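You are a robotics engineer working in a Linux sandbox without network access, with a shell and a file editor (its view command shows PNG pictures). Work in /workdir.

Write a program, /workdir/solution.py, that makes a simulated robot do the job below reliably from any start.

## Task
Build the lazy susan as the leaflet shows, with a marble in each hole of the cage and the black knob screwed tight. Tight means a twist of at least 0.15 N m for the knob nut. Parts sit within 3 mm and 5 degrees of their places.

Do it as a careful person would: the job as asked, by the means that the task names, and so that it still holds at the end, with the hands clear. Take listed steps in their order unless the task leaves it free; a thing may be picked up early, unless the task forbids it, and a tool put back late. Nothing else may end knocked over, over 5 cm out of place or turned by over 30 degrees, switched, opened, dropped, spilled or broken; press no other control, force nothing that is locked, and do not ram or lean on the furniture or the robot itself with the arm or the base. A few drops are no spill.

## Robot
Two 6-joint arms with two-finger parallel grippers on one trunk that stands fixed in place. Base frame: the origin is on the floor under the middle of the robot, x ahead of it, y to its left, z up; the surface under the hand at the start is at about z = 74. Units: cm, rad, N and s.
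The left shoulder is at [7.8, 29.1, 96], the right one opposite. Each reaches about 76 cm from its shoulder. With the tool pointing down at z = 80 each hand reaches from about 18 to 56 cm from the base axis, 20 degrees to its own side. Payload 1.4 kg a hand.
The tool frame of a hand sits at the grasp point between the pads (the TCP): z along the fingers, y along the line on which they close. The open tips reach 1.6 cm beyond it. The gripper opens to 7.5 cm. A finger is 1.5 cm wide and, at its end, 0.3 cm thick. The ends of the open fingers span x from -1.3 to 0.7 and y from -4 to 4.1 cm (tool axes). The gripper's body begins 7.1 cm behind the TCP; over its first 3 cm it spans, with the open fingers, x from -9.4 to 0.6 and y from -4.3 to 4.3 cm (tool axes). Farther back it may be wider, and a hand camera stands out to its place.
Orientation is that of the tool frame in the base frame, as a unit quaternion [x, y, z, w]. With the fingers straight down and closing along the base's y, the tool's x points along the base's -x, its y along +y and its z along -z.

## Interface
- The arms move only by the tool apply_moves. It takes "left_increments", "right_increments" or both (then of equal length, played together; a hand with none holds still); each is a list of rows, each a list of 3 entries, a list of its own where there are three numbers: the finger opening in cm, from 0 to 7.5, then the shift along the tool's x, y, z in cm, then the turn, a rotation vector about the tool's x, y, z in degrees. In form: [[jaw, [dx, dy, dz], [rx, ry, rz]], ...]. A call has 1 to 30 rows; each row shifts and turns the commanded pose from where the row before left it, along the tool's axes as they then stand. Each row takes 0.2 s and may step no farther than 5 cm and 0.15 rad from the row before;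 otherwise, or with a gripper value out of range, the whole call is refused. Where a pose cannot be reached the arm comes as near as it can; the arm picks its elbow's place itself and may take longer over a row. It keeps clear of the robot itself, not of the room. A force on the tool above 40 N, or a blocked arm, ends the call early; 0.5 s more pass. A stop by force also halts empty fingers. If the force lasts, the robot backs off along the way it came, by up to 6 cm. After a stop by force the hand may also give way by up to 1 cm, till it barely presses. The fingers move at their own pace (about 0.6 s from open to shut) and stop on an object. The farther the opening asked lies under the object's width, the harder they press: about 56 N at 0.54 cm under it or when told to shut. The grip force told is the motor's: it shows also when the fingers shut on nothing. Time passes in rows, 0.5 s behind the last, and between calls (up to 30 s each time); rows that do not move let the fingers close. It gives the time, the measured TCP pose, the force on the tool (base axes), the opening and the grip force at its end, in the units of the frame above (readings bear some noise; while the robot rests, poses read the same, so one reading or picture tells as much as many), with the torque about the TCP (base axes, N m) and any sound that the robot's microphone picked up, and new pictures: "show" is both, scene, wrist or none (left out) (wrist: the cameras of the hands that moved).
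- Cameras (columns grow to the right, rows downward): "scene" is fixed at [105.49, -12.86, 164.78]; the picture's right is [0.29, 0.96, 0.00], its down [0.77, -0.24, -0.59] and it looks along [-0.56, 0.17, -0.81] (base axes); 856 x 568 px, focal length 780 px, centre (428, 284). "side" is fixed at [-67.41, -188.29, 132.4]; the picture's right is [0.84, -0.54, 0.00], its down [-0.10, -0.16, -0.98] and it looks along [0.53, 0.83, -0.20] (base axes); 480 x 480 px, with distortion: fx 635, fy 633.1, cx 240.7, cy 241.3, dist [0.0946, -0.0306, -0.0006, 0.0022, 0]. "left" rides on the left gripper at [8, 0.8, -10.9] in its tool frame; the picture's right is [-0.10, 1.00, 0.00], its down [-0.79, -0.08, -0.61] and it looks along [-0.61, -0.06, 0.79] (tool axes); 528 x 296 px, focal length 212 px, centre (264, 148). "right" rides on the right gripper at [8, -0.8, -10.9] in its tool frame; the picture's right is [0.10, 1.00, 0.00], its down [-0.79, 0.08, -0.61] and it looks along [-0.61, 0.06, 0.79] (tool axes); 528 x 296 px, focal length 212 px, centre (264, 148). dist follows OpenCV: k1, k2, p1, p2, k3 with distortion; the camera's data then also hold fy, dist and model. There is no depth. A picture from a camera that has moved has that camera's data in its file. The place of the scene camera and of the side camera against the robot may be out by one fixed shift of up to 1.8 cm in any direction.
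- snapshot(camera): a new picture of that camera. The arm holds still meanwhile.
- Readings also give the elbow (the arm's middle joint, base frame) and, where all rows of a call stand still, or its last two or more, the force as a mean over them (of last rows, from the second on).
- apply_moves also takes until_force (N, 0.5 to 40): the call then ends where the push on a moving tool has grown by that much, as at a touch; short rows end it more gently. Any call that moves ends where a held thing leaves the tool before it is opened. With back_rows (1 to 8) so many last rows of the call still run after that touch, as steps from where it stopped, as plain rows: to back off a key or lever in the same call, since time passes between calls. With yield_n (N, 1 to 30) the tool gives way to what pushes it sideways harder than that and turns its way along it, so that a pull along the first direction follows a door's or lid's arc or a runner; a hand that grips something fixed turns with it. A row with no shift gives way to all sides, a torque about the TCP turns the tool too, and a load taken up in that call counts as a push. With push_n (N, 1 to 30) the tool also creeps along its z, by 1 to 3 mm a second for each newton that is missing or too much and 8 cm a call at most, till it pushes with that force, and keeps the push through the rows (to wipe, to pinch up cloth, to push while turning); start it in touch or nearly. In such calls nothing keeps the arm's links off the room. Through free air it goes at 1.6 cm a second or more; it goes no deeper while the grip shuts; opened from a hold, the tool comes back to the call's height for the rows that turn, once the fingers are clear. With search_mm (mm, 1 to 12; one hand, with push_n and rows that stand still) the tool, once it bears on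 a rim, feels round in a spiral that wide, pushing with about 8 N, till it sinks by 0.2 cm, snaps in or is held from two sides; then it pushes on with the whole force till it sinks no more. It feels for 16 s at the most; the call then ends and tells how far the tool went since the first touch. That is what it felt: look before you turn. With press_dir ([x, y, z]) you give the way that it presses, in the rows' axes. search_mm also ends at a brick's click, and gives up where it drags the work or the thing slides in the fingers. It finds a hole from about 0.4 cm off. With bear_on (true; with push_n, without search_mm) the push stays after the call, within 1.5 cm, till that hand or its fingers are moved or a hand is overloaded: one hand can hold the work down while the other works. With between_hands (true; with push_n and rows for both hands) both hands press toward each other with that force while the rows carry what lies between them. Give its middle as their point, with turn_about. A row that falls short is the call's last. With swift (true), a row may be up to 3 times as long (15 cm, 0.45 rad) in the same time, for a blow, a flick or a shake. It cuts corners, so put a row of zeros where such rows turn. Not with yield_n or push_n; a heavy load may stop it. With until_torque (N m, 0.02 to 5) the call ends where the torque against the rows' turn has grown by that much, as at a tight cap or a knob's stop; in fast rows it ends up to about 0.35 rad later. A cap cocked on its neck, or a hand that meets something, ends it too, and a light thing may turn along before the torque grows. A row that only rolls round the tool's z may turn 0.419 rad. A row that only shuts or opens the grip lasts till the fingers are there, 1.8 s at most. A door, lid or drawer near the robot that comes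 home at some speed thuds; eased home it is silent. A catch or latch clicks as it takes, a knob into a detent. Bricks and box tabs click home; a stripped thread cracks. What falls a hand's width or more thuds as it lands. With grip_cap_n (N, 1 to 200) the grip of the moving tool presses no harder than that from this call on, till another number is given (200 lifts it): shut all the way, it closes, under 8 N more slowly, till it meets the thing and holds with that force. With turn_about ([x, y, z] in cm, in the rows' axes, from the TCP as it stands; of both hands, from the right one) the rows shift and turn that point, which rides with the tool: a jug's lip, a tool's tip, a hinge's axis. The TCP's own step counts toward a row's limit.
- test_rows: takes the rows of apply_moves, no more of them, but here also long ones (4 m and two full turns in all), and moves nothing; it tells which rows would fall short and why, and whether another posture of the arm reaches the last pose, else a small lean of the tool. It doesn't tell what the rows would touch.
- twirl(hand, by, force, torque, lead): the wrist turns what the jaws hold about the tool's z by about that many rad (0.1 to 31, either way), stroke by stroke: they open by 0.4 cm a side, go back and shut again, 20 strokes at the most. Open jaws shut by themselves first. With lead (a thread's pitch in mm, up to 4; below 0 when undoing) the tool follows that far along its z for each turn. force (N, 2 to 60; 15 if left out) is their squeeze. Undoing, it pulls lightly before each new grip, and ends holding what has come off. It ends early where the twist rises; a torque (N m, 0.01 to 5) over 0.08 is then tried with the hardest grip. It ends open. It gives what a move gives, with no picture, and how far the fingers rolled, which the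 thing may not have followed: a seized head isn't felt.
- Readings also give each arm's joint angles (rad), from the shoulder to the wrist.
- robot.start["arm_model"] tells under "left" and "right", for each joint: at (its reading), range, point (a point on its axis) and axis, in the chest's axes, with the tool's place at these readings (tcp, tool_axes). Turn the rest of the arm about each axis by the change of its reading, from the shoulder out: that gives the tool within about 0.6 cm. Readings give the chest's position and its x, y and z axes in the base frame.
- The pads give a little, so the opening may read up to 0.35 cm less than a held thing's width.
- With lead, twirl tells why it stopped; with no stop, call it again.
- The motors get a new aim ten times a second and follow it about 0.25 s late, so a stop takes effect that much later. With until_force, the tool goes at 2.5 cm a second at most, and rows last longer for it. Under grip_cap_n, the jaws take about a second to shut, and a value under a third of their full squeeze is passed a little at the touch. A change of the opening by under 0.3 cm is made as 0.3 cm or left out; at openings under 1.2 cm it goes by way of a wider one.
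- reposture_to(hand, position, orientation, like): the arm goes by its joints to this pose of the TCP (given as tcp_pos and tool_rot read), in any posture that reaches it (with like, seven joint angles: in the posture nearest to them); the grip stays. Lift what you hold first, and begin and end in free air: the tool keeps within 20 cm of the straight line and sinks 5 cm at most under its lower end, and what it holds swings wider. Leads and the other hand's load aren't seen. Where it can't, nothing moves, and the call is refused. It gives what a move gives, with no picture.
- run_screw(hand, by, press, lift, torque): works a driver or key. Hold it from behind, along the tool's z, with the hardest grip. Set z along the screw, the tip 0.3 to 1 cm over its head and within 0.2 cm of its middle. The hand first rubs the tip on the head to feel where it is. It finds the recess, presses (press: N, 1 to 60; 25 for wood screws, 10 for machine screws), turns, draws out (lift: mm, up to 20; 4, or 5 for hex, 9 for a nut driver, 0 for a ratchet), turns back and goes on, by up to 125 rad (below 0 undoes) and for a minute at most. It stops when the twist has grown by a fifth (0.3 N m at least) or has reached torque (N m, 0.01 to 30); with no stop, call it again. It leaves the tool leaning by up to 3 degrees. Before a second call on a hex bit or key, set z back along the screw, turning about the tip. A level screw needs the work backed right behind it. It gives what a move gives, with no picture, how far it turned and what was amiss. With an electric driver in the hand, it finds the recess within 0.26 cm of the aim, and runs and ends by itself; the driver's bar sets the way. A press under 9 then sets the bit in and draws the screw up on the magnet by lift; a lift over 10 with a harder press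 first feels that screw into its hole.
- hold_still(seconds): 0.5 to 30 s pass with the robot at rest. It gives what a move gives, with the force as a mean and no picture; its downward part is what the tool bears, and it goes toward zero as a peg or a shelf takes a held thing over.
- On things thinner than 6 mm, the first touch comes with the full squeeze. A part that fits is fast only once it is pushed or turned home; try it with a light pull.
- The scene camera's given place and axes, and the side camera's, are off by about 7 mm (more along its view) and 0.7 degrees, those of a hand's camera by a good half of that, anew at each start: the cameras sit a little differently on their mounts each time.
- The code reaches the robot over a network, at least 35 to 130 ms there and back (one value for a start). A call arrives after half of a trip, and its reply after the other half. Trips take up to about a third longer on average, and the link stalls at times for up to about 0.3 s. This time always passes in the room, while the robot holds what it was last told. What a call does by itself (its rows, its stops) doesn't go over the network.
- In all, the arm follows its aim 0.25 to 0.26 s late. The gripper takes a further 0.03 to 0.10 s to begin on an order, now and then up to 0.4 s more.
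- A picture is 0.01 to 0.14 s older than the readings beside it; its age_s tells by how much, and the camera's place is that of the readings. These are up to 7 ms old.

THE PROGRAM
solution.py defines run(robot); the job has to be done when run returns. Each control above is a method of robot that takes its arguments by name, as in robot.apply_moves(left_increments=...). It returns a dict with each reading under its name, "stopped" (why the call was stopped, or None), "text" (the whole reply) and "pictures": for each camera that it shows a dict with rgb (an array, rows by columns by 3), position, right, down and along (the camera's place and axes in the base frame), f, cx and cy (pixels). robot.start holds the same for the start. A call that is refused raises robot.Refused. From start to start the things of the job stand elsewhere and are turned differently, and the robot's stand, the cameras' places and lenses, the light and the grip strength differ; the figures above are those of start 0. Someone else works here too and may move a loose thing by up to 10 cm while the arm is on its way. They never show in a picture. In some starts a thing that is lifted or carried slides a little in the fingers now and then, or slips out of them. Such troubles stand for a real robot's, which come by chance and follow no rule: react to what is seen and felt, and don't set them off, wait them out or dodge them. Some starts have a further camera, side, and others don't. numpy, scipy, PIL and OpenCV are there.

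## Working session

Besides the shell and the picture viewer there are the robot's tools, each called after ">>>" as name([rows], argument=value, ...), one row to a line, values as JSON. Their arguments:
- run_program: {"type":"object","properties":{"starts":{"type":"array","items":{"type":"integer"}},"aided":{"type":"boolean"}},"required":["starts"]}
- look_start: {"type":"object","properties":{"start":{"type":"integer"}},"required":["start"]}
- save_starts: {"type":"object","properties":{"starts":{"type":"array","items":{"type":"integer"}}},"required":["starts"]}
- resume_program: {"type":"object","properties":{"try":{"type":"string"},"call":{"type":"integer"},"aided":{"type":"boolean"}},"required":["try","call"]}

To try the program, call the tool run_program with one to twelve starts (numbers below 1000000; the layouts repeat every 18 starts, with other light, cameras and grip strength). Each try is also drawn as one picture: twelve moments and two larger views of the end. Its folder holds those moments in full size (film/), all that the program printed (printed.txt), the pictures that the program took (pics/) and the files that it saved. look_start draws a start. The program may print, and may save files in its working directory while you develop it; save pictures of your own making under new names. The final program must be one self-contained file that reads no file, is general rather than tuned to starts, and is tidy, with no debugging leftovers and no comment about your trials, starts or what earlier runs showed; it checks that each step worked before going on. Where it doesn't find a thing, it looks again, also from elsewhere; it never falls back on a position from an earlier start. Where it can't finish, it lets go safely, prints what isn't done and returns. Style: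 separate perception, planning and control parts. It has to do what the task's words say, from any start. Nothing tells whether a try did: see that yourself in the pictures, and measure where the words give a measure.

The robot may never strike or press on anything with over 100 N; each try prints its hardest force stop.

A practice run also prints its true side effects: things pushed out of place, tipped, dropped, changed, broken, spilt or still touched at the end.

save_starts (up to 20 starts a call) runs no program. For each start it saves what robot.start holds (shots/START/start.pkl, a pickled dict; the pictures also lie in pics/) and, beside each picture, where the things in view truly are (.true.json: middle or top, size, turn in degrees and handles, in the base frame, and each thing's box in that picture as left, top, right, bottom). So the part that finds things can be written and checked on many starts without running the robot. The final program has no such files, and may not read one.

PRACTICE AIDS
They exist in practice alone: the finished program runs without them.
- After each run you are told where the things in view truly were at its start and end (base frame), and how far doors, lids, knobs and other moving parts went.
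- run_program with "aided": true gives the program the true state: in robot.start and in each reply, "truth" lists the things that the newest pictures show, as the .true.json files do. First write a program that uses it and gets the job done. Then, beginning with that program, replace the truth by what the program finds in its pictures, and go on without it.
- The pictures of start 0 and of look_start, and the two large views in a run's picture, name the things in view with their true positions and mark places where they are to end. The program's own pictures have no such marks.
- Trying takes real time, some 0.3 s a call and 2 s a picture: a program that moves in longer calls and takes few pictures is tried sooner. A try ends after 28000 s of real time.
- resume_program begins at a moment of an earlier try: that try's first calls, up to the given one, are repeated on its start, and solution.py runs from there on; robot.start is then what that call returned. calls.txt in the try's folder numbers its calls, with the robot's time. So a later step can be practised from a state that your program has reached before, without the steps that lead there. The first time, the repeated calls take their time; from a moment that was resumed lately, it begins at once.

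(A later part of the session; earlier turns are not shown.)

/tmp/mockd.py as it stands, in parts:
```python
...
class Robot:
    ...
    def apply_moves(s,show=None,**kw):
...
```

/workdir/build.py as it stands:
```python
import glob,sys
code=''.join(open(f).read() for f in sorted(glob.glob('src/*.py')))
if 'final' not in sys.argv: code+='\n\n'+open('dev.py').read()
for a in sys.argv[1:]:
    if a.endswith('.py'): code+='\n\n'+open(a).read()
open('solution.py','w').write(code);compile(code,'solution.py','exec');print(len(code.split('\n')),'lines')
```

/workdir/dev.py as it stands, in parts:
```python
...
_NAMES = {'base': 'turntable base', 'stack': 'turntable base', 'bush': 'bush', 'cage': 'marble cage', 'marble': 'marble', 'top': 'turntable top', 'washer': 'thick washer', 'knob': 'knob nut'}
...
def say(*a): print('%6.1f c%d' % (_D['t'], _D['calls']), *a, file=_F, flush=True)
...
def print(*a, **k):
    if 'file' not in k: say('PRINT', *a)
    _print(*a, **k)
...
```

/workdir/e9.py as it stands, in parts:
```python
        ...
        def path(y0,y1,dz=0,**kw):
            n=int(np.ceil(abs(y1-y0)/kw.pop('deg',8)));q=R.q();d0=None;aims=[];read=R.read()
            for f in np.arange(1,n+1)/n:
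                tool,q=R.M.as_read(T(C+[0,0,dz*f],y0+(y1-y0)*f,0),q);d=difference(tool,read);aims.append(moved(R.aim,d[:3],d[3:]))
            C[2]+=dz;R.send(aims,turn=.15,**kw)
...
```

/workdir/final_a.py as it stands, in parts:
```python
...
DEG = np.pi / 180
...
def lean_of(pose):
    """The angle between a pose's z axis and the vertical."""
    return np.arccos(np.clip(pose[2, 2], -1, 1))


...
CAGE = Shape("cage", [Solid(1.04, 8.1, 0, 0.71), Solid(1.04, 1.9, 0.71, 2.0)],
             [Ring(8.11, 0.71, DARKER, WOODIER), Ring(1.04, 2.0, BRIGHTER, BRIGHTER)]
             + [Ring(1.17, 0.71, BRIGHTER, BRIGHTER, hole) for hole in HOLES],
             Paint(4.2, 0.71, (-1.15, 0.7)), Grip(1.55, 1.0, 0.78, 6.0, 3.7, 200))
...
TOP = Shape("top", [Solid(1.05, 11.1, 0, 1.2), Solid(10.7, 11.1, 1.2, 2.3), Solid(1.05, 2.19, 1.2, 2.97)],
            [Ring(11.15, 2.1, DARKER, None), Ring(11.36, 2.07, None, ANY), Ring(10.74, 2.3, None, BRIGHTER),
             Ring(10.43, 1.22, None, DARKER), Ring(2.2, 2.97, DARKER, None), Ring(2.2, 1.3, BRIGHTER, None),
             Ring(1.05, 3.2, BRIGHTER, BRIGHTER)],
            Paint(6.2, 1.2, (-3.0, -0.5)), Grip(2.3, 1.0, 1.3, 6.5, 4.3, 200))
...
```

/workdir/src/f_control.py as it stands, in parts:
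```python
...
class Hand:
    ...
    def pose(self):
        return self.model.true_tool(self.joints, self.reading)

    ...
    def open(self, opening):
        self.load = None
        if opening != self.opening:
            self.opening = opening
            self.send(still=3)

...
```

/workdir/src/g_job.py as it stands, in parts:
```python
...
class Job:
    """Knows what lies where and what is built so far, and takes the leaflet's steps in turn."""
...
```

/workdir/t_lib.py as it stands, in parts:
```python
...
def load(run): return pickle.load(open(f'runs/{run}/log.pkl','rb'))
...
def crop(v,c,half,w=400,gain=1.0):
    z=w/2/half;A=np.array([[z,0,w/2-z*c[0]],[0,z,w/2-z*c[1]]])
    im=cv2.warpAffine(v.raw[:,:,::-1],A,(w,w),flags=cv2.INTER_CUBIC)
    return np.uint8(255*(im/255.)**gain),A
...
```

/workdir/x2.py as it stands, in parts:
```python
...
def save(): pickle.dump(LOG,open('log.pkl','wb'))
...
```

>>> run_program(starts=[4026,4027,4028,4029,4030,4031,71001,71005,71009,71012,71014,71016])

```text
start 4026: the program ran to its end; ended at 1321 s after 785 calls; force stops 0; side effects: none; picture: runs/033_start4026/film.png
truly, at the start (base frame, cm): turntable base middle [53.7, 1.6, 78.8], turned -119.0 degrees; bush middle [65.5, -37.0, 77.3], turned -90.0 degrees; marble cage middle [62.0, -25.0, 75.6], turned -90.0 degrees; marble middle [45.9, -26.5, 76.2], turned -56.0 degrees; marble middle [39.9, -20.4, 75.1], turned -11.0 degrees; marble middle [47.5, -38.7, 75.7], turned 140.0 degrees; marble middle [50.5, -24.8, 75.9], turned 60.0 degrees; marble middle [53.5, -35.9, 75.7], turned -80.0 degrees; marble middle [36.3, -28.3, 75.1], turned 24.0 degrees; turntable top middle [55.4, 31.9, 76.2], turned -94.0 degrees; thick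 washer middle [58.0, -37.0, 75.0], turned -90.0 degrees; knob nut middle [39.5, -36.5, 76.0], turned -103.0 degrees; yellow t-shirt middle [51.7, -58.7, 76.3], its own corners (two of the hem, then the upper outer ends) [[53.7, -67.5, 74.2], [59.6, -60.5, 75.5], [60.5, -53.1, 75.1], [41.6, -62.1, 74.1]], the middle of its top edge [55.0, -47.9, 75.4], 24% lying open; marble tray middle [56.5, -28.5, 75.0], turned -90.0 degrees
truly, at the end (base frame, cm): turntable base middle [30.0, 0.7, 78.8], turned -120.0 degrees; bush middle [30.0, 0.7, 78.7], turned -30.0 degrees; marble cage middle [30.1, 0.7, 77.0], turned -44.0 degrees; marble middle [36.1, 2.5, 77.1], turned 47.0 degrees; marble middle [24.1, -1.0, 77.1], turned 13.0 degrees; marble middle [25.6, 5.1, 77.1], turned -65.0 degrees; marble middle [31.6, 6.8, 77.1], turned 111.0 degrees; marble middle [34.5, -3.5, 77.1], turned -27.0 degrees; marble middle [28.6, -5.2, 77.1], turned 96.0 degrees; turntable top middle [30.1, 0.7, 79.8], turned -158.0 degrees; thick washer middle [30.0, 0.6, 81.9], turned -28.0 degrees; knob nut middle [30.0, 0.7, 84.4], turned -20.0 degrees; marble tray middle [56.5, -28.5, 75.0], turned -90.0 degrees; turntable tray middle [55.8, 29.8, 74.7], turned -94.0 degrees; yellow t-shirt middle [51.7, -58.7, 76.3], its own corners (two of the hem, then the upper outer ends) [[53.7, -67.5, 74.2], [59.6, -60.5, 75.5], [60.5, -53.1, 75.1], [41.6, -62.1, 74.1]], the middle of its top edge [55.0, -47.9, 75.4], 24% lying open
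Trying again: the base slipped out of the fingers.
Trying again: the washer slipped out of the fingers.
The lazy susan is built.

start 4027: the program ran to its end; ended at 1237 s after 740 calls; force stops 0; side effects: none; picture: runs/033_start4027/film.png
truly, at the start (base frame, cm): turntable base middle [50.5, 0.2, 78.8], turned -21.0 degrees; bush middle [65.5, -37.0, 77.3], turned -90.0 degrees; marble cage middle [62.0, -25.0, 75.6], turned -90.0 degrees; marble middle [50.5, -20.0, 75.9], turned -180.0 degrees; marble middle [39.8, -16.2, 75.1], turned 140.0 degrees; marble middle [44.3, -28.2, 76.2], turned -108.0 degrees; marble middle [48.7, -10.2, 75.1], turned -6.0 degrees; marble middle [39.4, -26.5, 75.1], turned -95.0 degrees; marble middle [35.6, -30.9, 75.1], turned -141.0 degrees; turntable top middle [55.0, 27.0, 76.2], turned -88.0 degrees; thick washer middle [58.0, -37.0, 75.0], turned -90.0 degrees; knob nut middle [51.4, -37.0, 76.6], turned 21.0 degrees; turntable tray middle [55.0, 27.0, 74.7], turned -88.0 degrees; yellow t-shirt middle [51.7, -58.6, 76.3], its own corners (two of the hem, then the upper outer ends) [[53.7, -67.5, 74.2], [59.6, -60.5, 75.5], [60.5, -53.1, 75.1], [41.6, -62.1, 74.1]], the middle of its top edge [55.0, -47.9, 75.4], 24% lying open
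truly, at the end (base frame, cm): turntable base middle [29.3, 2.4, 78.8], turned -21.0 degrees; bush middle [29.3, 2.4, 78.7], turned -25.0 degrees; marble cage middle [29.4, 2.5, 77.0], turned -41.0 degrees; marble middle [23.6, 0.6, 77.1], turned -180.0 degrees; marble middle [28.1, -3.6, 77.1], turned -92.0 degrees; marble middle [33.9, -1.6, 77.1], turned -65.0 degrees; marble middle [24.8, 6.7, 77.1], turned 47.0 degrees; marble middle [35.3, 4.6, 77.1], turned -51.0 degrees; marble middle [30.5, 8.7, 77.1], turned -81.0 degrees; turntable top middle [29.4, 2.5, 79.8], turned -133.0 degrees; thick washer middle [29.4, 2.4, 81.9], turned -26.0 degrees; knob nut middle [29.3, 2.4, 84.4], turned 147.0 degrees; marble tray middle [56.3, -28.7, 75.0], turned -89.0 degrees; turntable tray middle [55.0, 27.0, 74.7], turned -88.0 degrees; yellow t-shirt middle [51.7, -58.6, 76.3], its own corners (two of the hem, then the upper outer ends) [[53.7, -67.5, 74.2], [59.6, -60.5, 75.5], [60.5, -53.1, 75.1], [41.6, -62.1, 74.1]], the middle of its top edge [55.0, -47.9, 75.4], 24% lying open
The lazy susan is built.

start 4028: the program ran to its end; ended at 1541 s after 1025 calls; force stops 0; side effects: none; picture: runs/033_start4028/film.png
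truly, at the start (base frame, cm): turntable base middle [54.3, -11.7, 78.8], turned -1.0 degrees; bush middle [65.5, -47.0, 77.3], turned -90.0 degrees; marble cage middle [62.0, -35.0, 75.6], turned -90.0 degrees; marble middle [39.4, -28.2, 75.1], turned -153.0 degrees; marble middle [48.7, -28.9, 76.2], turned 113.0 degrees; marble middle [32.5, -38.9, 75.1], turned -158.0 degrees; marble middle [39.6, -33.0, 75.1], turned 42.0 degrees; marble middle [48.2, -34.0, 76.2], turned -144.0 degrees; marble middle [32.4, -43.8, 75.1], turned -68.0 degrees; turntable top middle [52.5, 13.8, 76.2], turned -87.0 degrees; thick washer middle [58.0, -47.0, 75.0], turned -90.0 degrees; knob nut middle [47.4, -44.9, 76.6], turned -88.0 degrees; yellow t-shirt middle [51.7, -68.7, 76.3], its own corners (two of the hem, then the upper outer ends) [[53.7, -77.5, 74.2], [59.6, -70.5, 75.5], [60.5, -63.1, 75.1], [41.6, -72.1, 74.1]], the middle of its top edge [55.0, -57.9, 75.4], 24% lying open; turntable tray middle [52.5, 13.8, 74.7], turned -87.0 degrees; marble tray middle [56.5, -38.5, 75.0], turned -90.0 degrees
truly, at the end (base frame, cm): turntable base middle [28.4, -3.0, 78.8], turned 0.0 degrees; bush middle [28.4, -3.0, 78.7], turned -28.0 degrees; marble cage middle [28.5, -2.9, 77.0], turned -31.0 degrees; marble middle [28.3, -9.0, 77.1], turned -144.0 degrees; marble middle [33.8, 0.2, 77.1], turned -137.0 degrees; marble middle [23.2, 0.3, 77.1], turned -86.0 degrees; marble middle [33.8, -6.1, 77.1], turned -169.0 degrees; marble middle [28.5, 3.4, 77.1], turned -70.0 degrees; marble middle [23.1, -5.9, 77.1], turned -4.0 degrees; turntable top middle [28.4, -3.0, 79.8], turned -128.0 degrees; thick washer middle [28.4, -3.0, 81.9], turned -26.0 degrees; knob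 nut middle [28.4, -3.0, 84.4], turned 32.0 degrees; marble tray middle [56.5, -38.5, 75.0], turned -90.0 degrees; turntable tray middle [52.5, 13.8, 74.7], turned -87.0 degrees
The lazy susan is built.

start 4029: the program ran to its end; ended at 1279 s after 754 calls; force stops 0; side effects: none; picture: runs/033_start4029/film.png
truly, at the start (base frame, cm): turntable base middle [54.2, -16.6, 78.8], turned -3.0 degrees; bush middle [65.5, -52.0, 77.3], turned -90.0 degrees; marble cage middle [62.0, -40.0, 75.6], turned -90.0 degrees; marble middle [45.9, -23.2, 75.1], turned -13.0 degrees; marble middle [43.6, -40.6, 76.2], turned 92.0 degrees; marble middle [50.4, -48.6, 75.7], turned 150.0 degrees; marble middle [39.7, -31.7, 75.1], turned 27.0 degrees; marble middle [48.1, -34.3, 76.2], turned -59.0 degrees; marble middle [47.3, -53.8, 75.7], turned -130.0 degrees; turntable top middle [54.6, 12.5, 76.2], turned 148.0 degrees; thick washer middle [58.0, -52.0, 75.0], turned -90.0 degrees; knob nut middle [37.6, -44.0, 76.0], turned -135.0 degrees; turntable tray middle [56.6, 12.6, 74.7], turned -89.0 degrees; marble tray middle [56.5, -43.5, 75.0], turned -90.0 degrees; yellow t-shirt middle [51.7, -73.7, 76.3], its own corners (two of the hem, then the upper outer ends) [[53.7, -82.5, 74.2], [59.6, -75.5, 75.5], [60.5, -68.1, 75.1], [41.6, -77.1, 74.1]], the middle of its top edge [55.0, -62.9, 75.4], 24% lying open
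truly, at the end (base frame, cm): turntable base middle [29.5, -1.6, 78.8], turned -3.0 degrees; bush middle [29.6, -1.6, 78.7], turned -25.0 degrees; marble cage middle [29.6, -1.5, 77.0], turned -30.0 degrees; marble middle [29.7, 4.8, 77.1], turned 28.0 degrees; marble middle [34.9, -4.7, 77.1], turned 99.0 degrees; marble middle [24.3, 1.7, 77.1], turned -68.0 degrees; marble middle [35.0, 1.6, 77.1], turned 76.0 degrees; marble middle [29.5, -7.7, 77.1], turned -47.0 degrees; marble middle [24.1, -4.5, 77.1], turned -17.0 degrees; turntable top middle [29.6, -1.6, 79.8], turned 112.0 degrees; thick washer middle [29.6, -1.6, 81.9], turned -19.0 degrees; knob nut middle [29.5, -1.6, 84.4], turned -58.0 degrees; marble tray middle [56.5, -43.5, 75.0], turned -90.0 degrees; turntable tray middle [56.6, 12.7, 74.7], turned -89.0 degrees
The lazy susan is built.

start 4030: the program ran to its end; ended at 1243 s after 711 calls; force stops 0; side effects: none; picture: runs/033_start4030/film.png
truly, at the start (base frame, cm): turntable base middle [58.1, 5.6, 78.8], turned -168.0 degrees; bush middle [65.5, -32.0, 77.3], turned -90.0 degrees; marble cage middle [62.0, -20.0, 75.6], turned -90.0 degrees; marble middle [47.3, -5.1, 75.1], turned 142.0 degrees; marble middle [43.7, -20.2, 76.2], turned 94.0 degrees; marble middle [51.0, -29.5, 75.7], turned 66.0 degrees; marble middle [39.7, -12.5, 75.1], turned 52.0 degrees; marble middle [46.3, -15.6, 76.2], turned -49.0 degrees; marble middle [31.1, -26.6, 75.1], turned 113.0 degrees; turntable top middle [54.6, 32.5, 76.2], turned -90.0 degrees; thick washer middle [58.0, -32.0, 75.0], turned -90.0 degrees; knob nut middle [49.1, -34.0, 76.6], turned 90.0 degrees; turntable tray middle [54.6, 32.5, 74.7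], turned -90.0 degrees; yellow t-shirt middle [51.7, -53.7, 76.3], its own corners (two of the hem, then the upper outer ends) [[53.7, -62.5, 74.2], [59.6, -55.5, 75.5], [60.5, -48.1, 75.1], [41.6, -57.1, 74.1]], the middle of its top edge [55.0, -42.9, 75.4], 24% lying open; marble tray middle [56.5, -23.5, 75.0], turned -90.0 degrees
truly, at the end (base frame, cm): turntable base middle [30.5, 0.0, 78.8], turned -173.0 degrees; bush middle [30.6, 0.1, 78.7], turned -41.0 degrees; marble cage middle [30.6, 0.1, 77.0], turned -52.0 degrees; marble middle [26.7, 5.0, 77.1], turned 68.0 degrees; marble middle [28.3, -5.6, 77.1], turned 153.0 degrees; marble middle [34.3, -4.8, 77.1], turned 155.0 degrees; marble middle [36.8, 0.9, 77.1], turned 49.0 degrees; marble middle [32.9, 5.9, 77.1], turned 151.0 degrees; turntable top middle [30.6, 0.0, 79.8], turned -147.0 degrees; thick washer middle [30.6, 0.0, 81.9], turned -56.0 degrees; knob nut middle [30.5, 0.0, 84.4], turned 163.0 degrees; turntable tray middle [54.6, 32.5, 74.7], turned -90.0 degrees; marble tray middle [56.5, -23.5, 75.0], turned -90.0 degrees; yellow t-shirt middle [51.7, -53.7, 76.3], its own corners (two of the hem, then the upper outer ends) [[53.7, -62.5, 74.2], [59.6, -55.5, 75.5], [60.5, -48.1, 75.1], [41.6, -57.1, 74.1]], the middle of its top edge [55.0, -42.9, 75.4], 24% lying open
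truly, parts that move: brown carton back bottom flap turns from 90 (shut) to 0 (open) degrees: 0 at the start, 0 to 0 on the way, 0 at the end; brown carton left bottom flap turns from 90 (shut) to 0 (open) degrees: 0 at the start, 0 to 0 on the way, 0 at the end; brown carton right bottom flap turns from 90 (shut) to 0 (open) degrees: -0 at the start, -0 to -0 on the way, -0 at the end; brown carton front bottom flap turns from 90 (shut) to 0 (open) degrees: 0 at the start, 0 to 0 on the way, 0 at the end
The lazy susan is built.

start 4031: the program ran to its end; ended at 1573 s after 991 calls; force stops 0; side effects: none; picture: runs/033_start4031/film.png
truly, at the start (base frame, cm): turntable base middle [49.8, -3.1, 78.8], turned 39.0 degrees; bush middle [65.5, -42.0, 77.3], turned -90.0 degrees; marble cage middle [62.0, -30.0, 75.6], turned -90.0 degrees; marble middle [50.5, -25.0, 75.9], turned 180.0 degrees; marble middle [50.5, -29.8, 75.9], turned 180.0 degrees; marble middle [50.3, -37.9, 75.7], turned -91.0 degrees; marble middle [45.7, -25.0, 75.9], turned 180.0 degrees; marble middle [45.7, -29.8, 75.9], turned 180.0 degrees; marble middle [45.9, -41.4, 75.7], turned -11.0 degrees; turntable top middle [54.6, 27.4, 76.2], turned -81.0 degrees; thick washer middle [58.0, -42.0, 75.0], turned -90.0 degrees; knob nut middle [39.8, -36.9, 76.0], turned 120.0 degrees; yellow t-shirt middle [51.7, -63.7, 76.3], its own corners (two of the hem, then the upper outer ends) [[53.7, -72.5, 74.2], [59.6, -65.5, 75.5], [60.5, -58.1, 75.1], [41.6, -67.1, 74.1]], the middle of its top edge [55.0, -52.9, 75.4], 24% lying open; marble tray middle [56.5, -33.5, 75.0], turned -90.0 degrees; turntable tray middle [54.6, 27.4, 74.7], turned -81.0 degrees
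truly, at the end (base frame, cm): turntable base middle [32.9, 0.8, 78.8], turned 38.0 degrees; bush middle [32.9, 0.9, 78.7], turned -24.0 degrees; marble cage middle [33.0, 0.9, 77.0], turned -38.0 degrees; marble middle [33.7, 7.0, 77.1], turned -177.0 degrees; marble middle [32.0, -5.3, 77.1], turned -97.0 degrees; marble middle [27.3, -1.4, 77.1], turned -71.0 degrees; marble middle [38.8, 3.3, 77.1], turned 167.0 degrees; marble middle [28.1, 4.8, 77.1], turned -84.0 degrees; marble middle [37.9, -2.7, 77.1], turned 53.0 degrees; turntable top middle [32.9, 0.9, 79.8], turned -126.0 degrees; thick washer middle [32.9, 0.9, 81.9], turned -25.0 degrees; knob nut middle [32.9, 0.8, 84.4], turned -71.0 degrees; turntable tray middle [54.6, 27.4, 74.7], turned -81.0 degrees; marble tray middle [56.5, -33.5, 75.0], turned -90.0 degrees; yellow t-shirt middle [51.7, -63.7, 76.3], its own corners (two of the hem, then the upper outer ends) [[53.7, -72.5, 74.2], [59.6, -65.5, 75.5], [60.5, -58.1, 75.1], [41.6, -67.1, 74.1]], the middle of its top edge [55.0, -52.9, 75.4], 24% lying open
The lazy susan is built.

start 71001: the program ran to its end; ended at 1211 s after 706 calls; force stops 0; side effects: none; picture: runs/033_start71001/film.png
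truly, at the start (base frame, cm): turntable base middle [57.3, -5.7, 78.8], turned 22.0 degrees; bush middle [65.5, -42.0, 77.3], turned -90.0 degrees; marble cage middle [62.0, -30.0, 75.6], turned -90.0 degrees; marble middle [46.0, -23.4, 76.2], turned 63.0 degrees; marble middle [51.0, -28.8, 76.2], turned -160.0 degrees; marble middle [39.2, -32.5, 75.1], turned -87.0 degrees; marble middle [39.5, -20.1, 75.1], turned 41.0 degrees; marble middle [45.7, -29.8, 75.9], turned 180.0 degrees; marble middle [50.5, -38.6, 75.7], turned -68.0 degrees; turntable top middle [55.4, 22.1, 76.2], turned -85.0 degrees; thick washer middle [58.0, -42.0, 75.0], turned -90.0 degrees; knob nut middle [44.6, -47.2, 76.0], turned -59.0 degrees; yellow t-shirt middle [51.7, -63.7, 76.3], its own corners (two of the hem, then the upper outer ends) [[53.7, -72.5, 74.2], [59.6, -65.5, 75.5], [60.5, -58.1, 75.1], [41.6, -67.1, 74.1]], the middle of its top edge [55.0, -52.9, 75.4], 24% lying open; turntable tray middle [55.4, 22.1, 74.7], turned -85.0 degrees; marble tray middle [56.5, -33.5, 75.0], turned -90.0 degrees
truly, at the end (base frame, cm): turntable base middle [30.5, 0.7, 78.8], turned 19.0 degrees; bush middle [30.6, 0.8, 78.7], turned -26.0 degrees; marble cage middle [30.6, 0.8, 77.0], turned -40.0 degrees; marble middle [36.4, 2.9, 77.1], turned 23.0 degrees; marble middle [29.5, -5.2, 77.1], turned -119.0 degrees; marble middle [31.8, 7.0, 77.1], turned -29.0 degrees; marble middle [35.4, -3.2, 77.1], turned 65.0 degrees; marble middle [24.7, -1.3, 77.1], turned -156.0 degrees; marble middle [25.9, 4.9, 77.1], turned 77.0 degrees; turntable top middle [30.6, 0.8, 79.8], turned -128.0 degrees; thick washer middle [30.6, 0.7, 81.9], turned -27.0 degrees; knob nut middle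 [30.5, 0.7, 84.4], turned 19.0 degrees; marble tray middle [56.5, -33.5, 75.0], turned -90.0 degrees; turntable tray middle [55.4, 22.1, 74.7], turned -85.0 degrees; yellow t-shirt middle [51.7, -63.7, 76.3], its own corners (two of the hem, then the upper outer ends) [[53.7, -72.5, 74.2], [59.6, -65.5, 75.5], [60.5, -58.1, 75.1], [41.6, -67.1, 74.1]], the middle of its top edge [55.0, -52.9, 75.4], 24% lying open
The lazy susan is built.

start 71005: the program ran to its end; ended at 1230 s after 758 calls; force stops 0; side effects: none; picture: runs/033_start71005/film.png
truly, at the start (base frame, cm): turntable base middle [50.5, 0.2, 78.8], turned -21.0 degrees; bush middle [65.5, -37.0, 77.3], turned -90.0 degrees; marble cage middle [62.0, -25.0, 75.6], turned -90.0 degrees; marble middle [50.5, -20.0, 75.9], turned -180.0 degrees; marble middle [39.8, -16.2, 75.1], turned 140.0 degrees; marble middle [44.3, -28.2, 76.2], turned -108.0 degrees; marble middle [48.7, -10.2, 75.1], turned -6.0 degrees; marble middle [39.4, -26.5, 75.1], turned -95.0 degrees; marble middle [35.6, -30.9, 75.1], turned -141.0 degrees; turntable top middle [55.0, 27.0, 76.2], turned -88.0 degrees; thick washer middle [58.0, -37.0, 75.0], turned -90.0 degrees; knob nut middle [51.4, -37.0, 76.6], turned 21.0 degrees; turntable tray middle [55.0, 27.0, 74.7], turned -88.0 degrees; yellow t-shirt middle [51.7, -58.6, 76.3], its own corners (two of the hem, then the upper outer ends) [[53.7, -67.5, 74.2], [59.6, -60.5, 75.5], [60.5, -53.1, 75.1], [41.6, -62.1, 74.1]], the middle of its top edge [55.0, -47.9, 75.4], 24% lying open; marble tray middle [56.5, -28.5, 75.0], turned -90.0 degrees
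truly, at the end (base frame, cm): turntable base middle [29.5, -0.5, 78.8], turned -29.0 degrees; bush middle [29.5, -0.5, 78.7], turned -39.0 degrees; marble cage middle [29.6, -0.4, 77.0], turned -53.0 degrees; marble middle [35.8, 0.3, 77.1], turned 172.0 degrees; marble middle [25.9, 4.6, 77.1], turned 94.0 degrees; marble middle [31.9, 5.2, 77.1], turned -52.0 degrees; marble middle [33.4, -5.4, 77.1], turned -49.0 degrees; marble middle [27.1, -6.2, 77.1], turned -48.0 degrees; marble middle [23.5, -1.2, 77.1], turned -101.0 degrees; turntable top middle [29.5, -0.5, 79.8], turned -146.0 degrees; thick washer middle [29.5, -0.5, 81.9], turned -38.0 degrees; knob nut middle [29.5, -0.5, 84.4], turned 134.0 degrees; turntable tray middle [55.0, 27.0, 74.7], turned -88.0 degrees; marble tray middle [56.5, -28.5, 75.0], turned -90.0 degrees; yellow t-shirt middle [51.7, -58.6, 76.3], its own corners (two of the hem, then the upper outer ends) [[53.7, -67.5, 74.2], [59.6, -60.5, 75.5], [60.5, -53.1, 75.1], [41.6, -62.1, 74.1]], the middle of its top edge [55.0, -47.9, 75.4], 24% lying open
The lazy susan is built.

start 71009: the program ran to its end; ended at 1204 s after 720 calls; force stops 0; side effects: none; picture: runs/033_start71009/film.png
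truly, at the start (base frame, cm): turntable base middle [49.8, -3.1, 78.8], turned 39.0 degrees; bush middle [65.5, -42.0, 77.3], turned -90.0 degrees; marble cage middle [62.0, -30.0, 75.6], turned -90.0 degrees; marble middle [50.5, -25.0, 75.9], turned 180.0 degrees; marble middle [50.5, -29.8, 75.9], turned 180.0 degrees; marble middle [50.3, -37.9, 75.7], turned -91.0 degrees; marble middle [45.7, -25.0, 75.9], turned 180.0 degrees; marble middle [45.7, -29.8, 75.9], turned 180.0 degrees; marble middle [45.9, -41.4, 75.7], turned -11.0 degrees; turntable top middle [54.6, 27.4, 76.2], turned -81.0 degrees; thick washer middle [58.0, -42.0, 75.0], turned -90.0 degrees; knob nut middle [39.8, -36.9, 76.0], turned 120.0 degrees; turntable tray middle [54.6, 27.4, 74.7], turned -81.0 degrees; yellow t-shirt middle [51.7, -63.7, 76.3], its own corners (two of the hem, then the upper outer ends) [[53.7, -72.5, 74.2], [59.6, -65.5, 75.5], [60.5, -58.1, 75.1], [41.6, -67.1, 74.1]], the middle of its top edge [55.0, -52.9, 75.4], 24% lying open; marble tray middle [56.5, -33.5, 75.0], turned -90.0 degrees
truly, at the end (base frame, cm): turntable base middle [33.4, -0.5, 78.8], turned 37.0 degrees; bush middle [33.4, -0.5, 78.7], turned -29.0 degrees; marble cage middle [33.4, -0.4, 77.0], turned -41.0 degrees; marble middle [34.5, 5.7, 77.1], turned -168.0 degrees; marble middle [38.2, -4.5, 77.1], turned -130.0 degrees; marble middle [32.2, -6.5, 77.1], turned -24.0 degrees; marble middle [39.2, 1.6, 77.1], turned -172.0 degrees; marble middle [28.7, 3.7, 77.1], turned -119.0 degrees; marble middle [27.6, -2.3, 77.1], turned 32.0 degrees; turntable top middle [33.4, -0.4, 79.8], turned -129.0 degrees; thick washer middle [33.4, -0.5, 81.9], turned -26.0 degrees; knob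 nut middle [33.4, -0.5, 84.4], turned -49.0 degrees; turntable tray middle [54.6, 27.4, 74.7], turned -81.0 degrees; marble tray middle [56.5, -33.5, 75.0], turned -90.0 degrees; yellow t-shirt middle [51.7, -63.7, 76.3], its own corners (two of the hem, then the upper outer ends) [[53.7, -72.5, 74.2], [59.6, -65.5, 75.5], [60.5, -58.1, 75.1], [41.6, -67.1, 74.1]], the middle of its top edge [55.0, -52.9, 75.4], 24% lying open
The lazy susan is built.

start 71012: the program ran to its end; ended at 1269 s after 721 calls; force stops 0; side effects: none; picture: runs/033_start71012/film.png
truly, at the start (base frame, cm): turntable base middle [54.6, -2.6, 78.8], turned 75.0 degrees; bush middle [65.5, -42.0, 77.3], turned -90.0 degrees; marble cage middle [62.0, -30.0, 75.6], turned -90.0 degrees; marble middle [50.5, -29.8, 75.9], turned 26.0 degrees; marble middle [34.3, -21.1, 75.1], turned 138.0 degrees; marble middle [44.0, -36.3, 76.2], turned -2.0 degrees; marble middle [45.7, -25.0, 75.9], turned 180.0 degrees; marble middle [45.7, -29.8, 75.9], turned 60.0 degrees; marble middle [43.9, -42.3, 75.7], turned -169.0 degrees; turntable top middle [54.3, 26.8, 76.2], turned -84.0 degrees; thick washer middle [58.0, -42.0, 75.0], turned -90.0 degrees; knob nut middle [25.7, -32.9, 76.0], turned -84.0 degrees; turntable tray middle [54.3, 26.8, 74.7], turned -84.0 degrees; yellow t-shirt middle [51.7, -63.7, 76.3], its own corners (two of the hem, then the upper outer ends) [[53.7, -72.5, 74.2], [59.6, -65.5, 75.5], [60.5, -58.1, 75.1], [41.6, -67.1, 74.1]], the middle of its top edge [55.0, -52.9, 75.4], 24% lying open; marble tray middle [56.5, -33.5, 75.0], turned -90.0 degrees
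truly, at the end (base frame, cm): turntable base middle [30.2, 1.1, 78.8], turned 71.0 degrees; bush middle [30.3, 1.2, 78.7], turned -26.0 degrees; marble cage middle [30.3, 1.2, 77.0], turned -37.0 degrees; marble middle [25.4, 5.0, 77.1], turned 85.0 degrees; marble middle [24.7, -1.2, 77.1], turned 39.0 degrees; marble middle [31.1, 7.4, 77.1], turned -160.0 degrees; marble middle [35.2, -2.6, 77.1], turned -163.0 degrees; marble middle [29.4, -5.0, 77.1], turned -119.0 degrees; turntable top middle [30.3, 1.2, 79.8], turned -130.0 degrees; thick washer middle [30.3, 1.1, 81.9], turned -27.0 degrees; knob nut middle [30.2, 1.1, 84.4], turned 41.0 degrees; turntable tray middle [54.3, 26.8, 74.7], turned -84.0 degrees; marble tray middle [56.5, -33.5, 75.0], turned -90.0 degrees
The lazy susan is built.

start 71014: the program ran to its end; ended at 1219 s after 718 calls; force stops 0; side effects: none; picture: runs/033_start71014/film.png
truly, at the start (base frame, cm): turntable base middle [57.5, -4.9, 78.8], turned -87.0 degrees; bush middle [65.5, -42.0, 77.3], turned -90.0 degrees; marble cage middle [62.0, -30.0, 75.6], turned -90.0 degrees; marble middle [50.5, -25.0, 75.9], turned 180.0 degrees; marble middle [50.5, -29.8, 75.9], turned 180.0 degrees; marble middle [31.3, -34.4, 75.1], turned -133.0 degrees; marble middle [39.7, -28.3, 75.1], turned 171.0 degrees; marble middle [45.7, -25.0, 75.9], turned 17.0 degrees; marble middle [48.2, -47.4, 75.1], turned 77.0 degrees; turntable top middle [54.9, 27.2, 76.2], turned -84.0 degrees; thick washer middle [58.0, -42.0, 75.0], turned -90.0 degrees; knob nut middle [43.9, -39.1, 76.6], turned -5.0 degrees; turntable tray middle [54.9, 27.2, 74.7], turned -84.0 degrees; yellow t-shirt middle [51.7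, -63.7, 76.3], its own corners (two of the hem, then the upper outer ends) [[53.7, -72.5, 74.2], [59.6, -65.5, 75.5], [60.5, -58.1, 75.1], [41.6, -67.1, 74.1]], the middle of its top edge [55.0, -52.9, 75.4], 24% lying open; marble tray middle [56.5, -33.5, 75.0], turned -90.0 degrees
truly, at the end (base frame, cm): turntable base middle [29.5, 0.2, 78.8], turned -88.0 degrees; bush middle [29.5, 0.2, 78.7], turned -29.0 degrees; marble cage middle [29.6, 0.3, 77.0], turned -42.0 degrees; marble middle [34.2, -4.0, 77.1], turned 178.0 degrees; marble middle [35.6, 2.2, 77.1], turned -138.0 degrees; marble middle [25.1, 4.4, 77.1], turned -67.0 degrees; marble middle [28.2, -5.9, 77.1], turned -120.0 degrees; marble middle [30.8, 6.2, 77.1], turned 43.0 degrees; marble middle [23.6, -1.6, 77.1], turned -163.0 degrees; turntable top middle [29.5, 0.2, 79.8], turned -135.0 degrees; thick washer middle [29.5, 0.2, 81.9], turned -29.0 degrees; knob nut middle [29.5, 0.2, 84.4], turned 75.0 degrees; marble tray middle [56.5, -33.5, 75.0], turned -90.0 degrees; turntable tray middle [54.9, 27.1, 74.7], turned -84.0 degrees
truly, parts that move: brown carton front bottom flap turns from 90 (shut) to 0 (open) degrees: 0 at the start, 0 to 0 on the way, 0 at the end; brown carton back bottom flap turns from 90 (shut) to 0 (open) degrees: 0 at the start, 0 to 0 on the way, 0 at the end; brown carton right bottom flap turns from 90 (shut) to 0 (open) degrees: -0 at the start, -0 to -0 on the way, -0 at the end
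The lazy susan is built.

start 71016: the program ran to its end; ended at 1259 s after 741 calls; force stops 0; side effects: none; picture: runs/033_start71016/film.png
truly, at the start (base frame, cm): turntable base middle [48.9, -0.5, 78.8], turned 87.0 degrees; bush middle [65.5, -37.0, 77.3], turned -90.0 degrees; marble cage middle [62.0, -25.0, 75.6], turned -90.0 degrees; marble middle [47.2, -18.4, 76.2], turned 60.0 degrees; marble middle [39.5, -24.5, 75.1], turned 52.0 degrees; marble middle [43.7, -33.7, 75.7], turned -77.0 degrees; marble middle [39.4, -16.9, 75.1], turned -1.0 degrees; marble middle [45.7, -24.8, 75.9], turned 180.0 degrees; marble middle [50.8, -38.8, 75.7], turned 109.0 degrees; turntable top middle [54.4, 31.2, 76.2], turned -94.0 degrees; thick washer middle [58.0, -37.0, 75.0], turned -90.0 degrees; knob nut middle [36.1, -42.3, 76.0], turned -118.0 degrees; yellow t-shirt middle [51.7, -58.7, 76.3], its own corners (two of the hem, then the upper outer ends) [[53.7, -67.5, 74.2], [59.6, -60.5, 75.5], [60.5, -53.1, 75.1], [41.6, -62.1, 74.1]], the middle of its top edge [55.0, -47.9, 75.4], 24% lying open; marble tray middle [56.5, -28.5, 75.0], turned -90.0 degrees; turntable tray middle [54.4, 31.2, 74.7], turned -94.0 degrees
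truly, at the end (base frame, cm): turntable base middle [29.9, 0.9, 78.8], turned 87.0 degrees; bush middle [29.9, 0.9, 78.7], turned -32.0 degrees; marble cage middle [30.0, 1.0, 77.0], turned -44.0 degrees; marble middle [31.5, 7.0, 77.1], turned 24.0 degrees; marble middle [36.0, 2.7, 77.1], turned 87.0 degrees; marble middle [28.5, -5.0, 77.1], turned -21.0 degrees; marble middle [23.9, -0.8, 77.1], turned 79.0 degrees; marble middle [25.3, 5.2, 77.1], turned -122.0 degrees; marble middle [34.3, -3.3, 77.1], turned 38.0 degrees; turntable top middle [29.9, 0.9, 79.8], turned -148.0 degrees; thick washer middle [29.9, 0.9, 81.9], turned -30.0 degrees; knob nut middle [29.9, 0.9, 84.4], turned -22.0 degrees; turntable tray middle [54.4, 31.2, 74.7], turned -94.0 degrees; marble tray middle [56.5, -28.5, 75.0], turned -90.0 degrees; yellow t-shirt middle [51.7, -58.7, 76.3], its own corners (two of the hem, then the upper outer ends) [[53.7, -67.5, 74.2], [59.6, -60.5, 75.5], [60.5, -53.1, 75.1], [41.6, -62.1, 74.1]], the middle of its top edge [55.0, -47.9, 75.4], 24% lying open
The lazy susan is built.
```

```bash
cd /workdir; ls runs/033_start4030/film; cat runs/033_start4030/pics/050_right.json 2>/dev/null | head -c 600; ls runs/033_start4030/pics | tr '\n' ' ' | sed 's/[0-9]*_[a-z]*.json //g' | cut -c1-1500
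```

```text
00_0s.png
01_37s.png
02_91s.png
03_132s.png
04_191s.png
05_308s.png
06_423s.png
07_649s.png
08_763s.png
09_891s.png
10_1099s.png
11_1243s.png
000_left.png 000_right.png 000_scene.png 000_side.png 008_right.png 011_right.png 014_right.png 017_right.png 021_left.png 024_left.png 026_left.png 029_left.png 031_left.png 034_left.png 036_left.png 039_left.png 041_left.png 044_left.png 046_left.png 050_left.png 053_left.png 077_left.png 080_left.png 082_left.png 085_left.png 087_left.png 089_left.png 092_left.png 094_left.png 097_left.png 101_right.png 103_right.png 105_right.png 108_right.png 110_right.png 113_right.png 115_right.png 117_right.png 120_right.png 122_left.png 124_left.png 127_left.png 129_left.png 132_left.png 136_right.png 138_right.png 141_right.png 143_right.png 147_right.png 149_right.png 159_right.png 193_right.png 196_right.png 197_left.png 200_right.png 202_right.png 213_left.png 214_right.png 253_right.png 256_right.png 259_right.png 261_right.png 271_right.png 282_right.png 285_right.png 287_right.png 297_right.png 308_right.png 311_right.png 313_right.png 323_right.png 333_right.png 336_right.png 340_right.png 353_right.png 364_right.png 367_right.png 369_right.png 372_right.png 382_right.png 395_right.png 399_right.png 402_right.png 411_right.png 423_right.png 426_left.png 427_right.png 430_left.png 432_left.png 442_right.png 443_left.png 474_left.png 478_right.png 481_right.png 490_right.png 519_right.png 522_right.png 524_right.png 534_right.png 537_right.png 575_right.png 584_right.png 595_right.png 604_right.png 614_right.png 623_right.png 633_right.png 644_right.png 653_right.png 662_right.
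```

```bash
cd /workdir; cat > six.py <<'EOF'
import glob,os,sys,re
from PIL import Image,ImageDraw
def pics(d): return [(int(os.path.basename(p).split('_')[0]),os.path.basename(p).split('_')[1][:-4],p) for p in sorted(glob.glob(d+'/pics/*.png'),key=lambda p:int(os.path.basename(p).split('_')[0]))]
rows=[]
for s in sys.argv[1:]:
    d=glob.glob('runs/03[2-9]_start'+s)[0];P=pics(d)
    k=[i for i,p in enumerate(P) if p[1]=='left' and p[0]>340][0]
    rows.append([P[k-1],P[k],P[k+1]])
W=Image.new('RGB',(528*3,296*len(rows)))
for r,row in enumerate(rows):
    for c,p in enumerate(row):
        im=Image.open(p[2]).convert('RGB');ImageDraw.Draw(im).text((4,4),p[2][5:],fill='yellow');W.paste(im,(528*c,296*r))
W.save('v/six.png')
EOF
python six.py 4030 71012; for s in 4028 4031; do ls runs/033_start$s/pics | grep png | sed 's/.png//; s/_right/r/; s/_left/l/' | sort -n | awk '$1+0>130' | tr '\n' ' '; echo; done
```

```text
134r 136r 139r 141r 145r 147r 157r 183r 213r 216r 217l 221r 223r 233l 234r 282r 286r 289r 292r 302r 313r 316r 319r 329r 344r 347r 350r 360r 370r 373r 375r 385r 397r 400r 402r 404r 413r 424r 427r 429r 439r 449r 452l 453r 457l 459l 468r 470l 584r 585l 798l 802r 804r 814r 837r 840r 843r 853r 855r 891r 900r 909r 919r 928r 937r 947r 956r 965r 976r 987r 997r 1007r 1018r 1028r 1037r 1047r 1058r 1067r 1077r 1088r 
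131l 134l 136r 139r 141r 144r 147r 150r 165l 167l 190r 235l 240r 241l 244r 246r 256l 257r 293r 296r 299r 303r 313r 328r 331r 334r 344r 355r 358r 361r 371r 381r 384r 386r 396r 408r 412r 414r 423r 435r 438r 441r 450r 461r 465l 466r 469l 471l 481r 483l 600r 601l 748l 752r 754r 763r 805r 808r 811r 823r 825r 866r 875r 884r 894r 904r 913r 922r 932r 941r 950r 960r 969r 978r 987r 997r 1006r 1015r 1024r 1034r 1044r 1054r 
```

View /workdir/v/six.png

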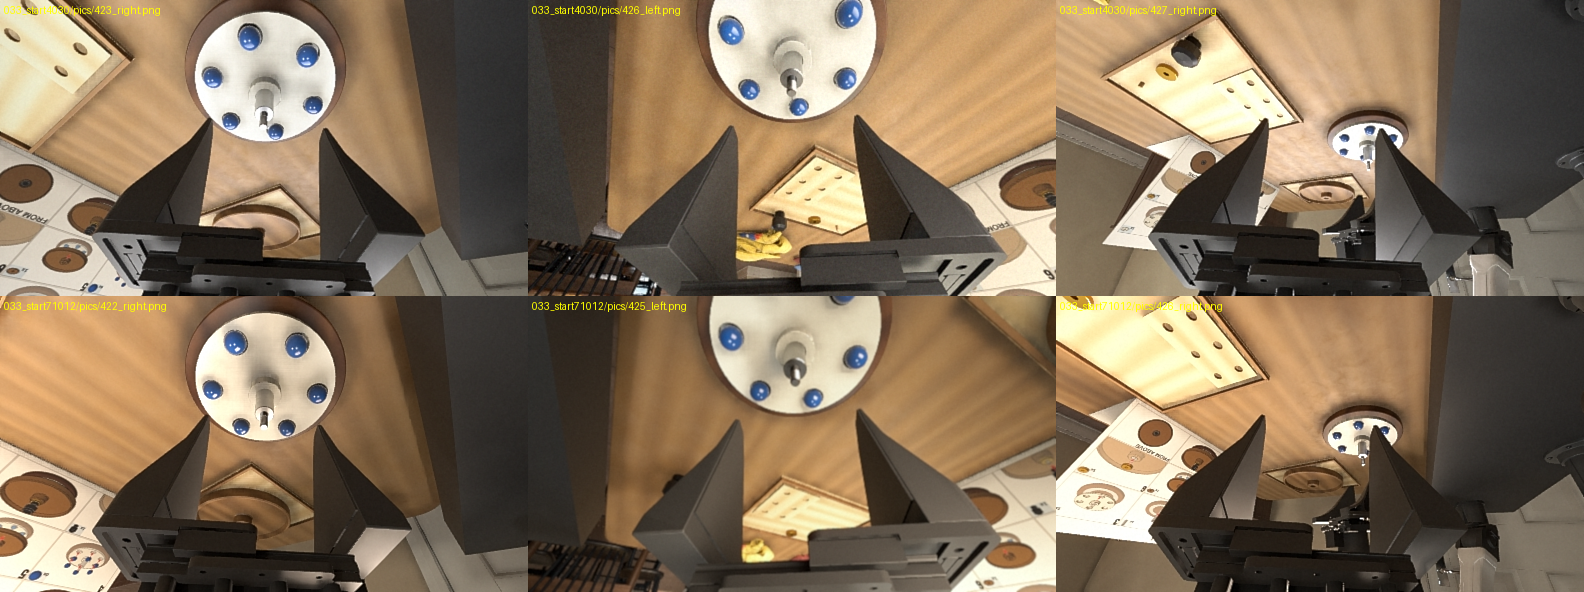

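```bash
cd /workdir; python - <<'EOF'
from PIL import Image,ImageDraw
rows=[('4028',['452_left','470_left','585_left','584_right']),('4031',['465_left','483_left','601_left','600_right'])]
W=Image.new('RGB',(400*4,296*2))
for r,(s,row) in enumerate(rows):
    for c,p in enumerate(row):
        im=Image.open(f'runs/033_start{s}/pics/{p}.png').convert('RGB').crop((64,0,464,296));ImageDraw.Draw(im).text((4,4),s+' '+p,fill='yellow');W.paste(im,(400*c,296*r))
W.save('v/six.png')
EOF
cat st3.py | head -20
```

```text
"""free-descent force, probe counts per run"""
import re,glob,sys,os,numpy as np
def rows(d):
    for l in open(d+'/say.txt'):
        m=re.match(r' *([\d.]+) c(\d+)  \. (\w) (\S+) n (\d+) p \[(.*?)\] yt (\S+) (\S+) lag \[(.*?)\] F \[(.*?)\] Tz (\S+) w (\S+)',l)
        if m: yield dict(t=float(m[1]),c=int(m[2]),h=m[3],tag=m[4],p=np.array(m[6].split(),float),yaw=float(m[7]),tilt=float(m[8]),lag=np.array(m[9].split(),float),F=np.array(m[10].split(),float),Tz=float(m[11]),w=float(m[12]))
if __name__=='__main__':
  for d in sorted(sum((glob.glob(f'runs/{p}*') for p in sys.argv[1:]),[])):
    R=list(rows(d));g=[r['F'][2] for r in R if r['tag'].startswith('advance<grasp')]
    groups=[];last=-99
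    for r in R:
        if 'probe' in r['tag'] or 'lift_off' in r['tag']:
            if r['c']-last>1: groups.append([r['w'],0,0,0])
            last=r['c'];groups[-1][1]+='lift_off' in r['tag'];groups[-1][2]+=1;groups[-1][3]=max(groups[-1][3],r['F'][2])
    cage=[r['F'][2] for r in R if r['tag'].startswith('advance<press') and 3.5<r['w']<3.9]
    print(os.path.basename(d),'freeFz p50/90 %.1f %.1f'%tuple(np.percentile(g,[50,90])),'cage %.0f/%.0f'%(np.median(cage),max(cage)) if cage else '',' '.join('[w%.1f miss%d n%d F%.0f]'%tuple(x) for x in groups))
```

View /workdir/v/six.png

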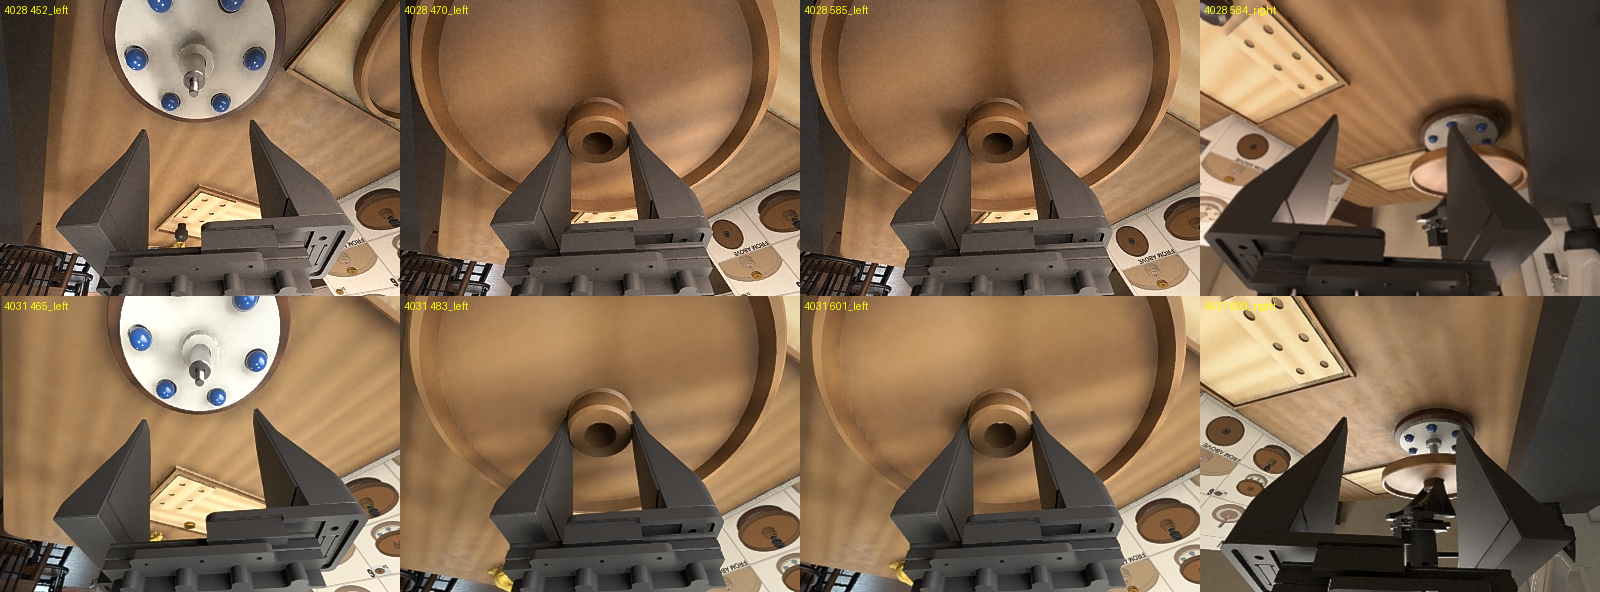

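```bash
cd /workdir; python - <<'EOF'
from st3 import *
from collections import Counter,defaultdict
C=defaultdict(list)
for d in sorted(glob.glob('runs/02[4-8]*')):
    R=list(rows(d));groups=[];last=-99
    for r in R:
        if 'probe' in r['tag'] or 'lift_off' in r['tag']:
            if r['c']-last>1: groups.append([r['w'],0,[],r['h']])
            last=r['c'];groups[-1][1]+='lift_off' in r['tag']
            if 'settle' in r['tag'] or 'advance' in r['tag']: groups[-1][2].append((groups[-1][1],r['p']))
    for w,m,P,h in groups:
        n='bush' if w<2.3 else 'washer' if w<3.2 else 'knob' if w<3.55 else 'cage' if w<4 else 'top'
        m-=n=='knob';C[n].append(m)
        if n in('top','cage') and m>1:
            a=np.mean([p for k,p in P if k==0],0);b=[p for k,p in P if k==m];print(d[5:],n,h,m,(np.mean(b,0)-a)[:2].round(2) if b else '')
for n in C: print(n,sorted(Counter(C[n]).items()))
EOF
python build.py; cat > x_true.py <<'EOF'
# ---- log the true miss while probing
_probe = Job.probe
def probe(s, hand, rim, offset):
    h = _probe(s, hand, rim, offset)
    if hand.load.shape in (TOP, CAGE):
        rep = s.hands[0].robot.apply_moves(**{hand.side + '_increments': [[hand.opening, [0, 0, 0], [0, 0, 0]]]}, show='both')
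        T = {t['name']: t for t in rep.get('truth', [])}; me, b = T.get(_NAMES[hand.load.shape.name]), T.get('turntable base') or T.get('marble cage')
        P = hand.pose @ hand.load.pose
        say('TRUE', hand.load.shape.name, 'off', np.array(offset), 'h %.2f' % h, 'believed', P[:3, 3] - s.stack.pose[:3, 3], 'lean %.1f' % (lean_of(P) / DEG), 'true', me and b and np.array(me['centre']) - b['centre'], me and me['tilt'], 'stackerr', b and s.stack.pose[:3, 3] - b['centre'])
    return h
Job.probe = probe
_steps0 = Job.steps
Job.steps = lambda s: _steps0(s)[:5]
EOF
python build.py x_true.py
```

```text
024_start1011 top l 4 [-0.19 -0.05]
025_start1010 top l 4 [-0.13 -0.13]
027_start3008 top l 3 [ 0.04 -0.09]
027_start3009 cage r 4 [-0.19 -0.16]
027_start3011 cage r 3 [ 0.02 -0.21]
027_start3013 cage r 2 [ 0.08 -0.06]
027_start3014 top l 7 
027_start3014 top l 8 [-0.19 -0.25]
028_start3019 top l 12 [0.08 0.38]
bush [(0, 45), (1, 7), (3, 1)]
cage [(0, 34), (1, 46), (2, 1), (3, 1), (4, 1)]
top [(0, 41), (1, 2), (3, 1), (4, 2), (7, 1), (8, 1), (12, 1)]
washer [(0, 43), (1, 3), (3, 1), (4, 1), (7, 1)]
knob [(0, 36), (1, 8), (3, 2), (7, 2)]
1992 lines
2007 lines
```

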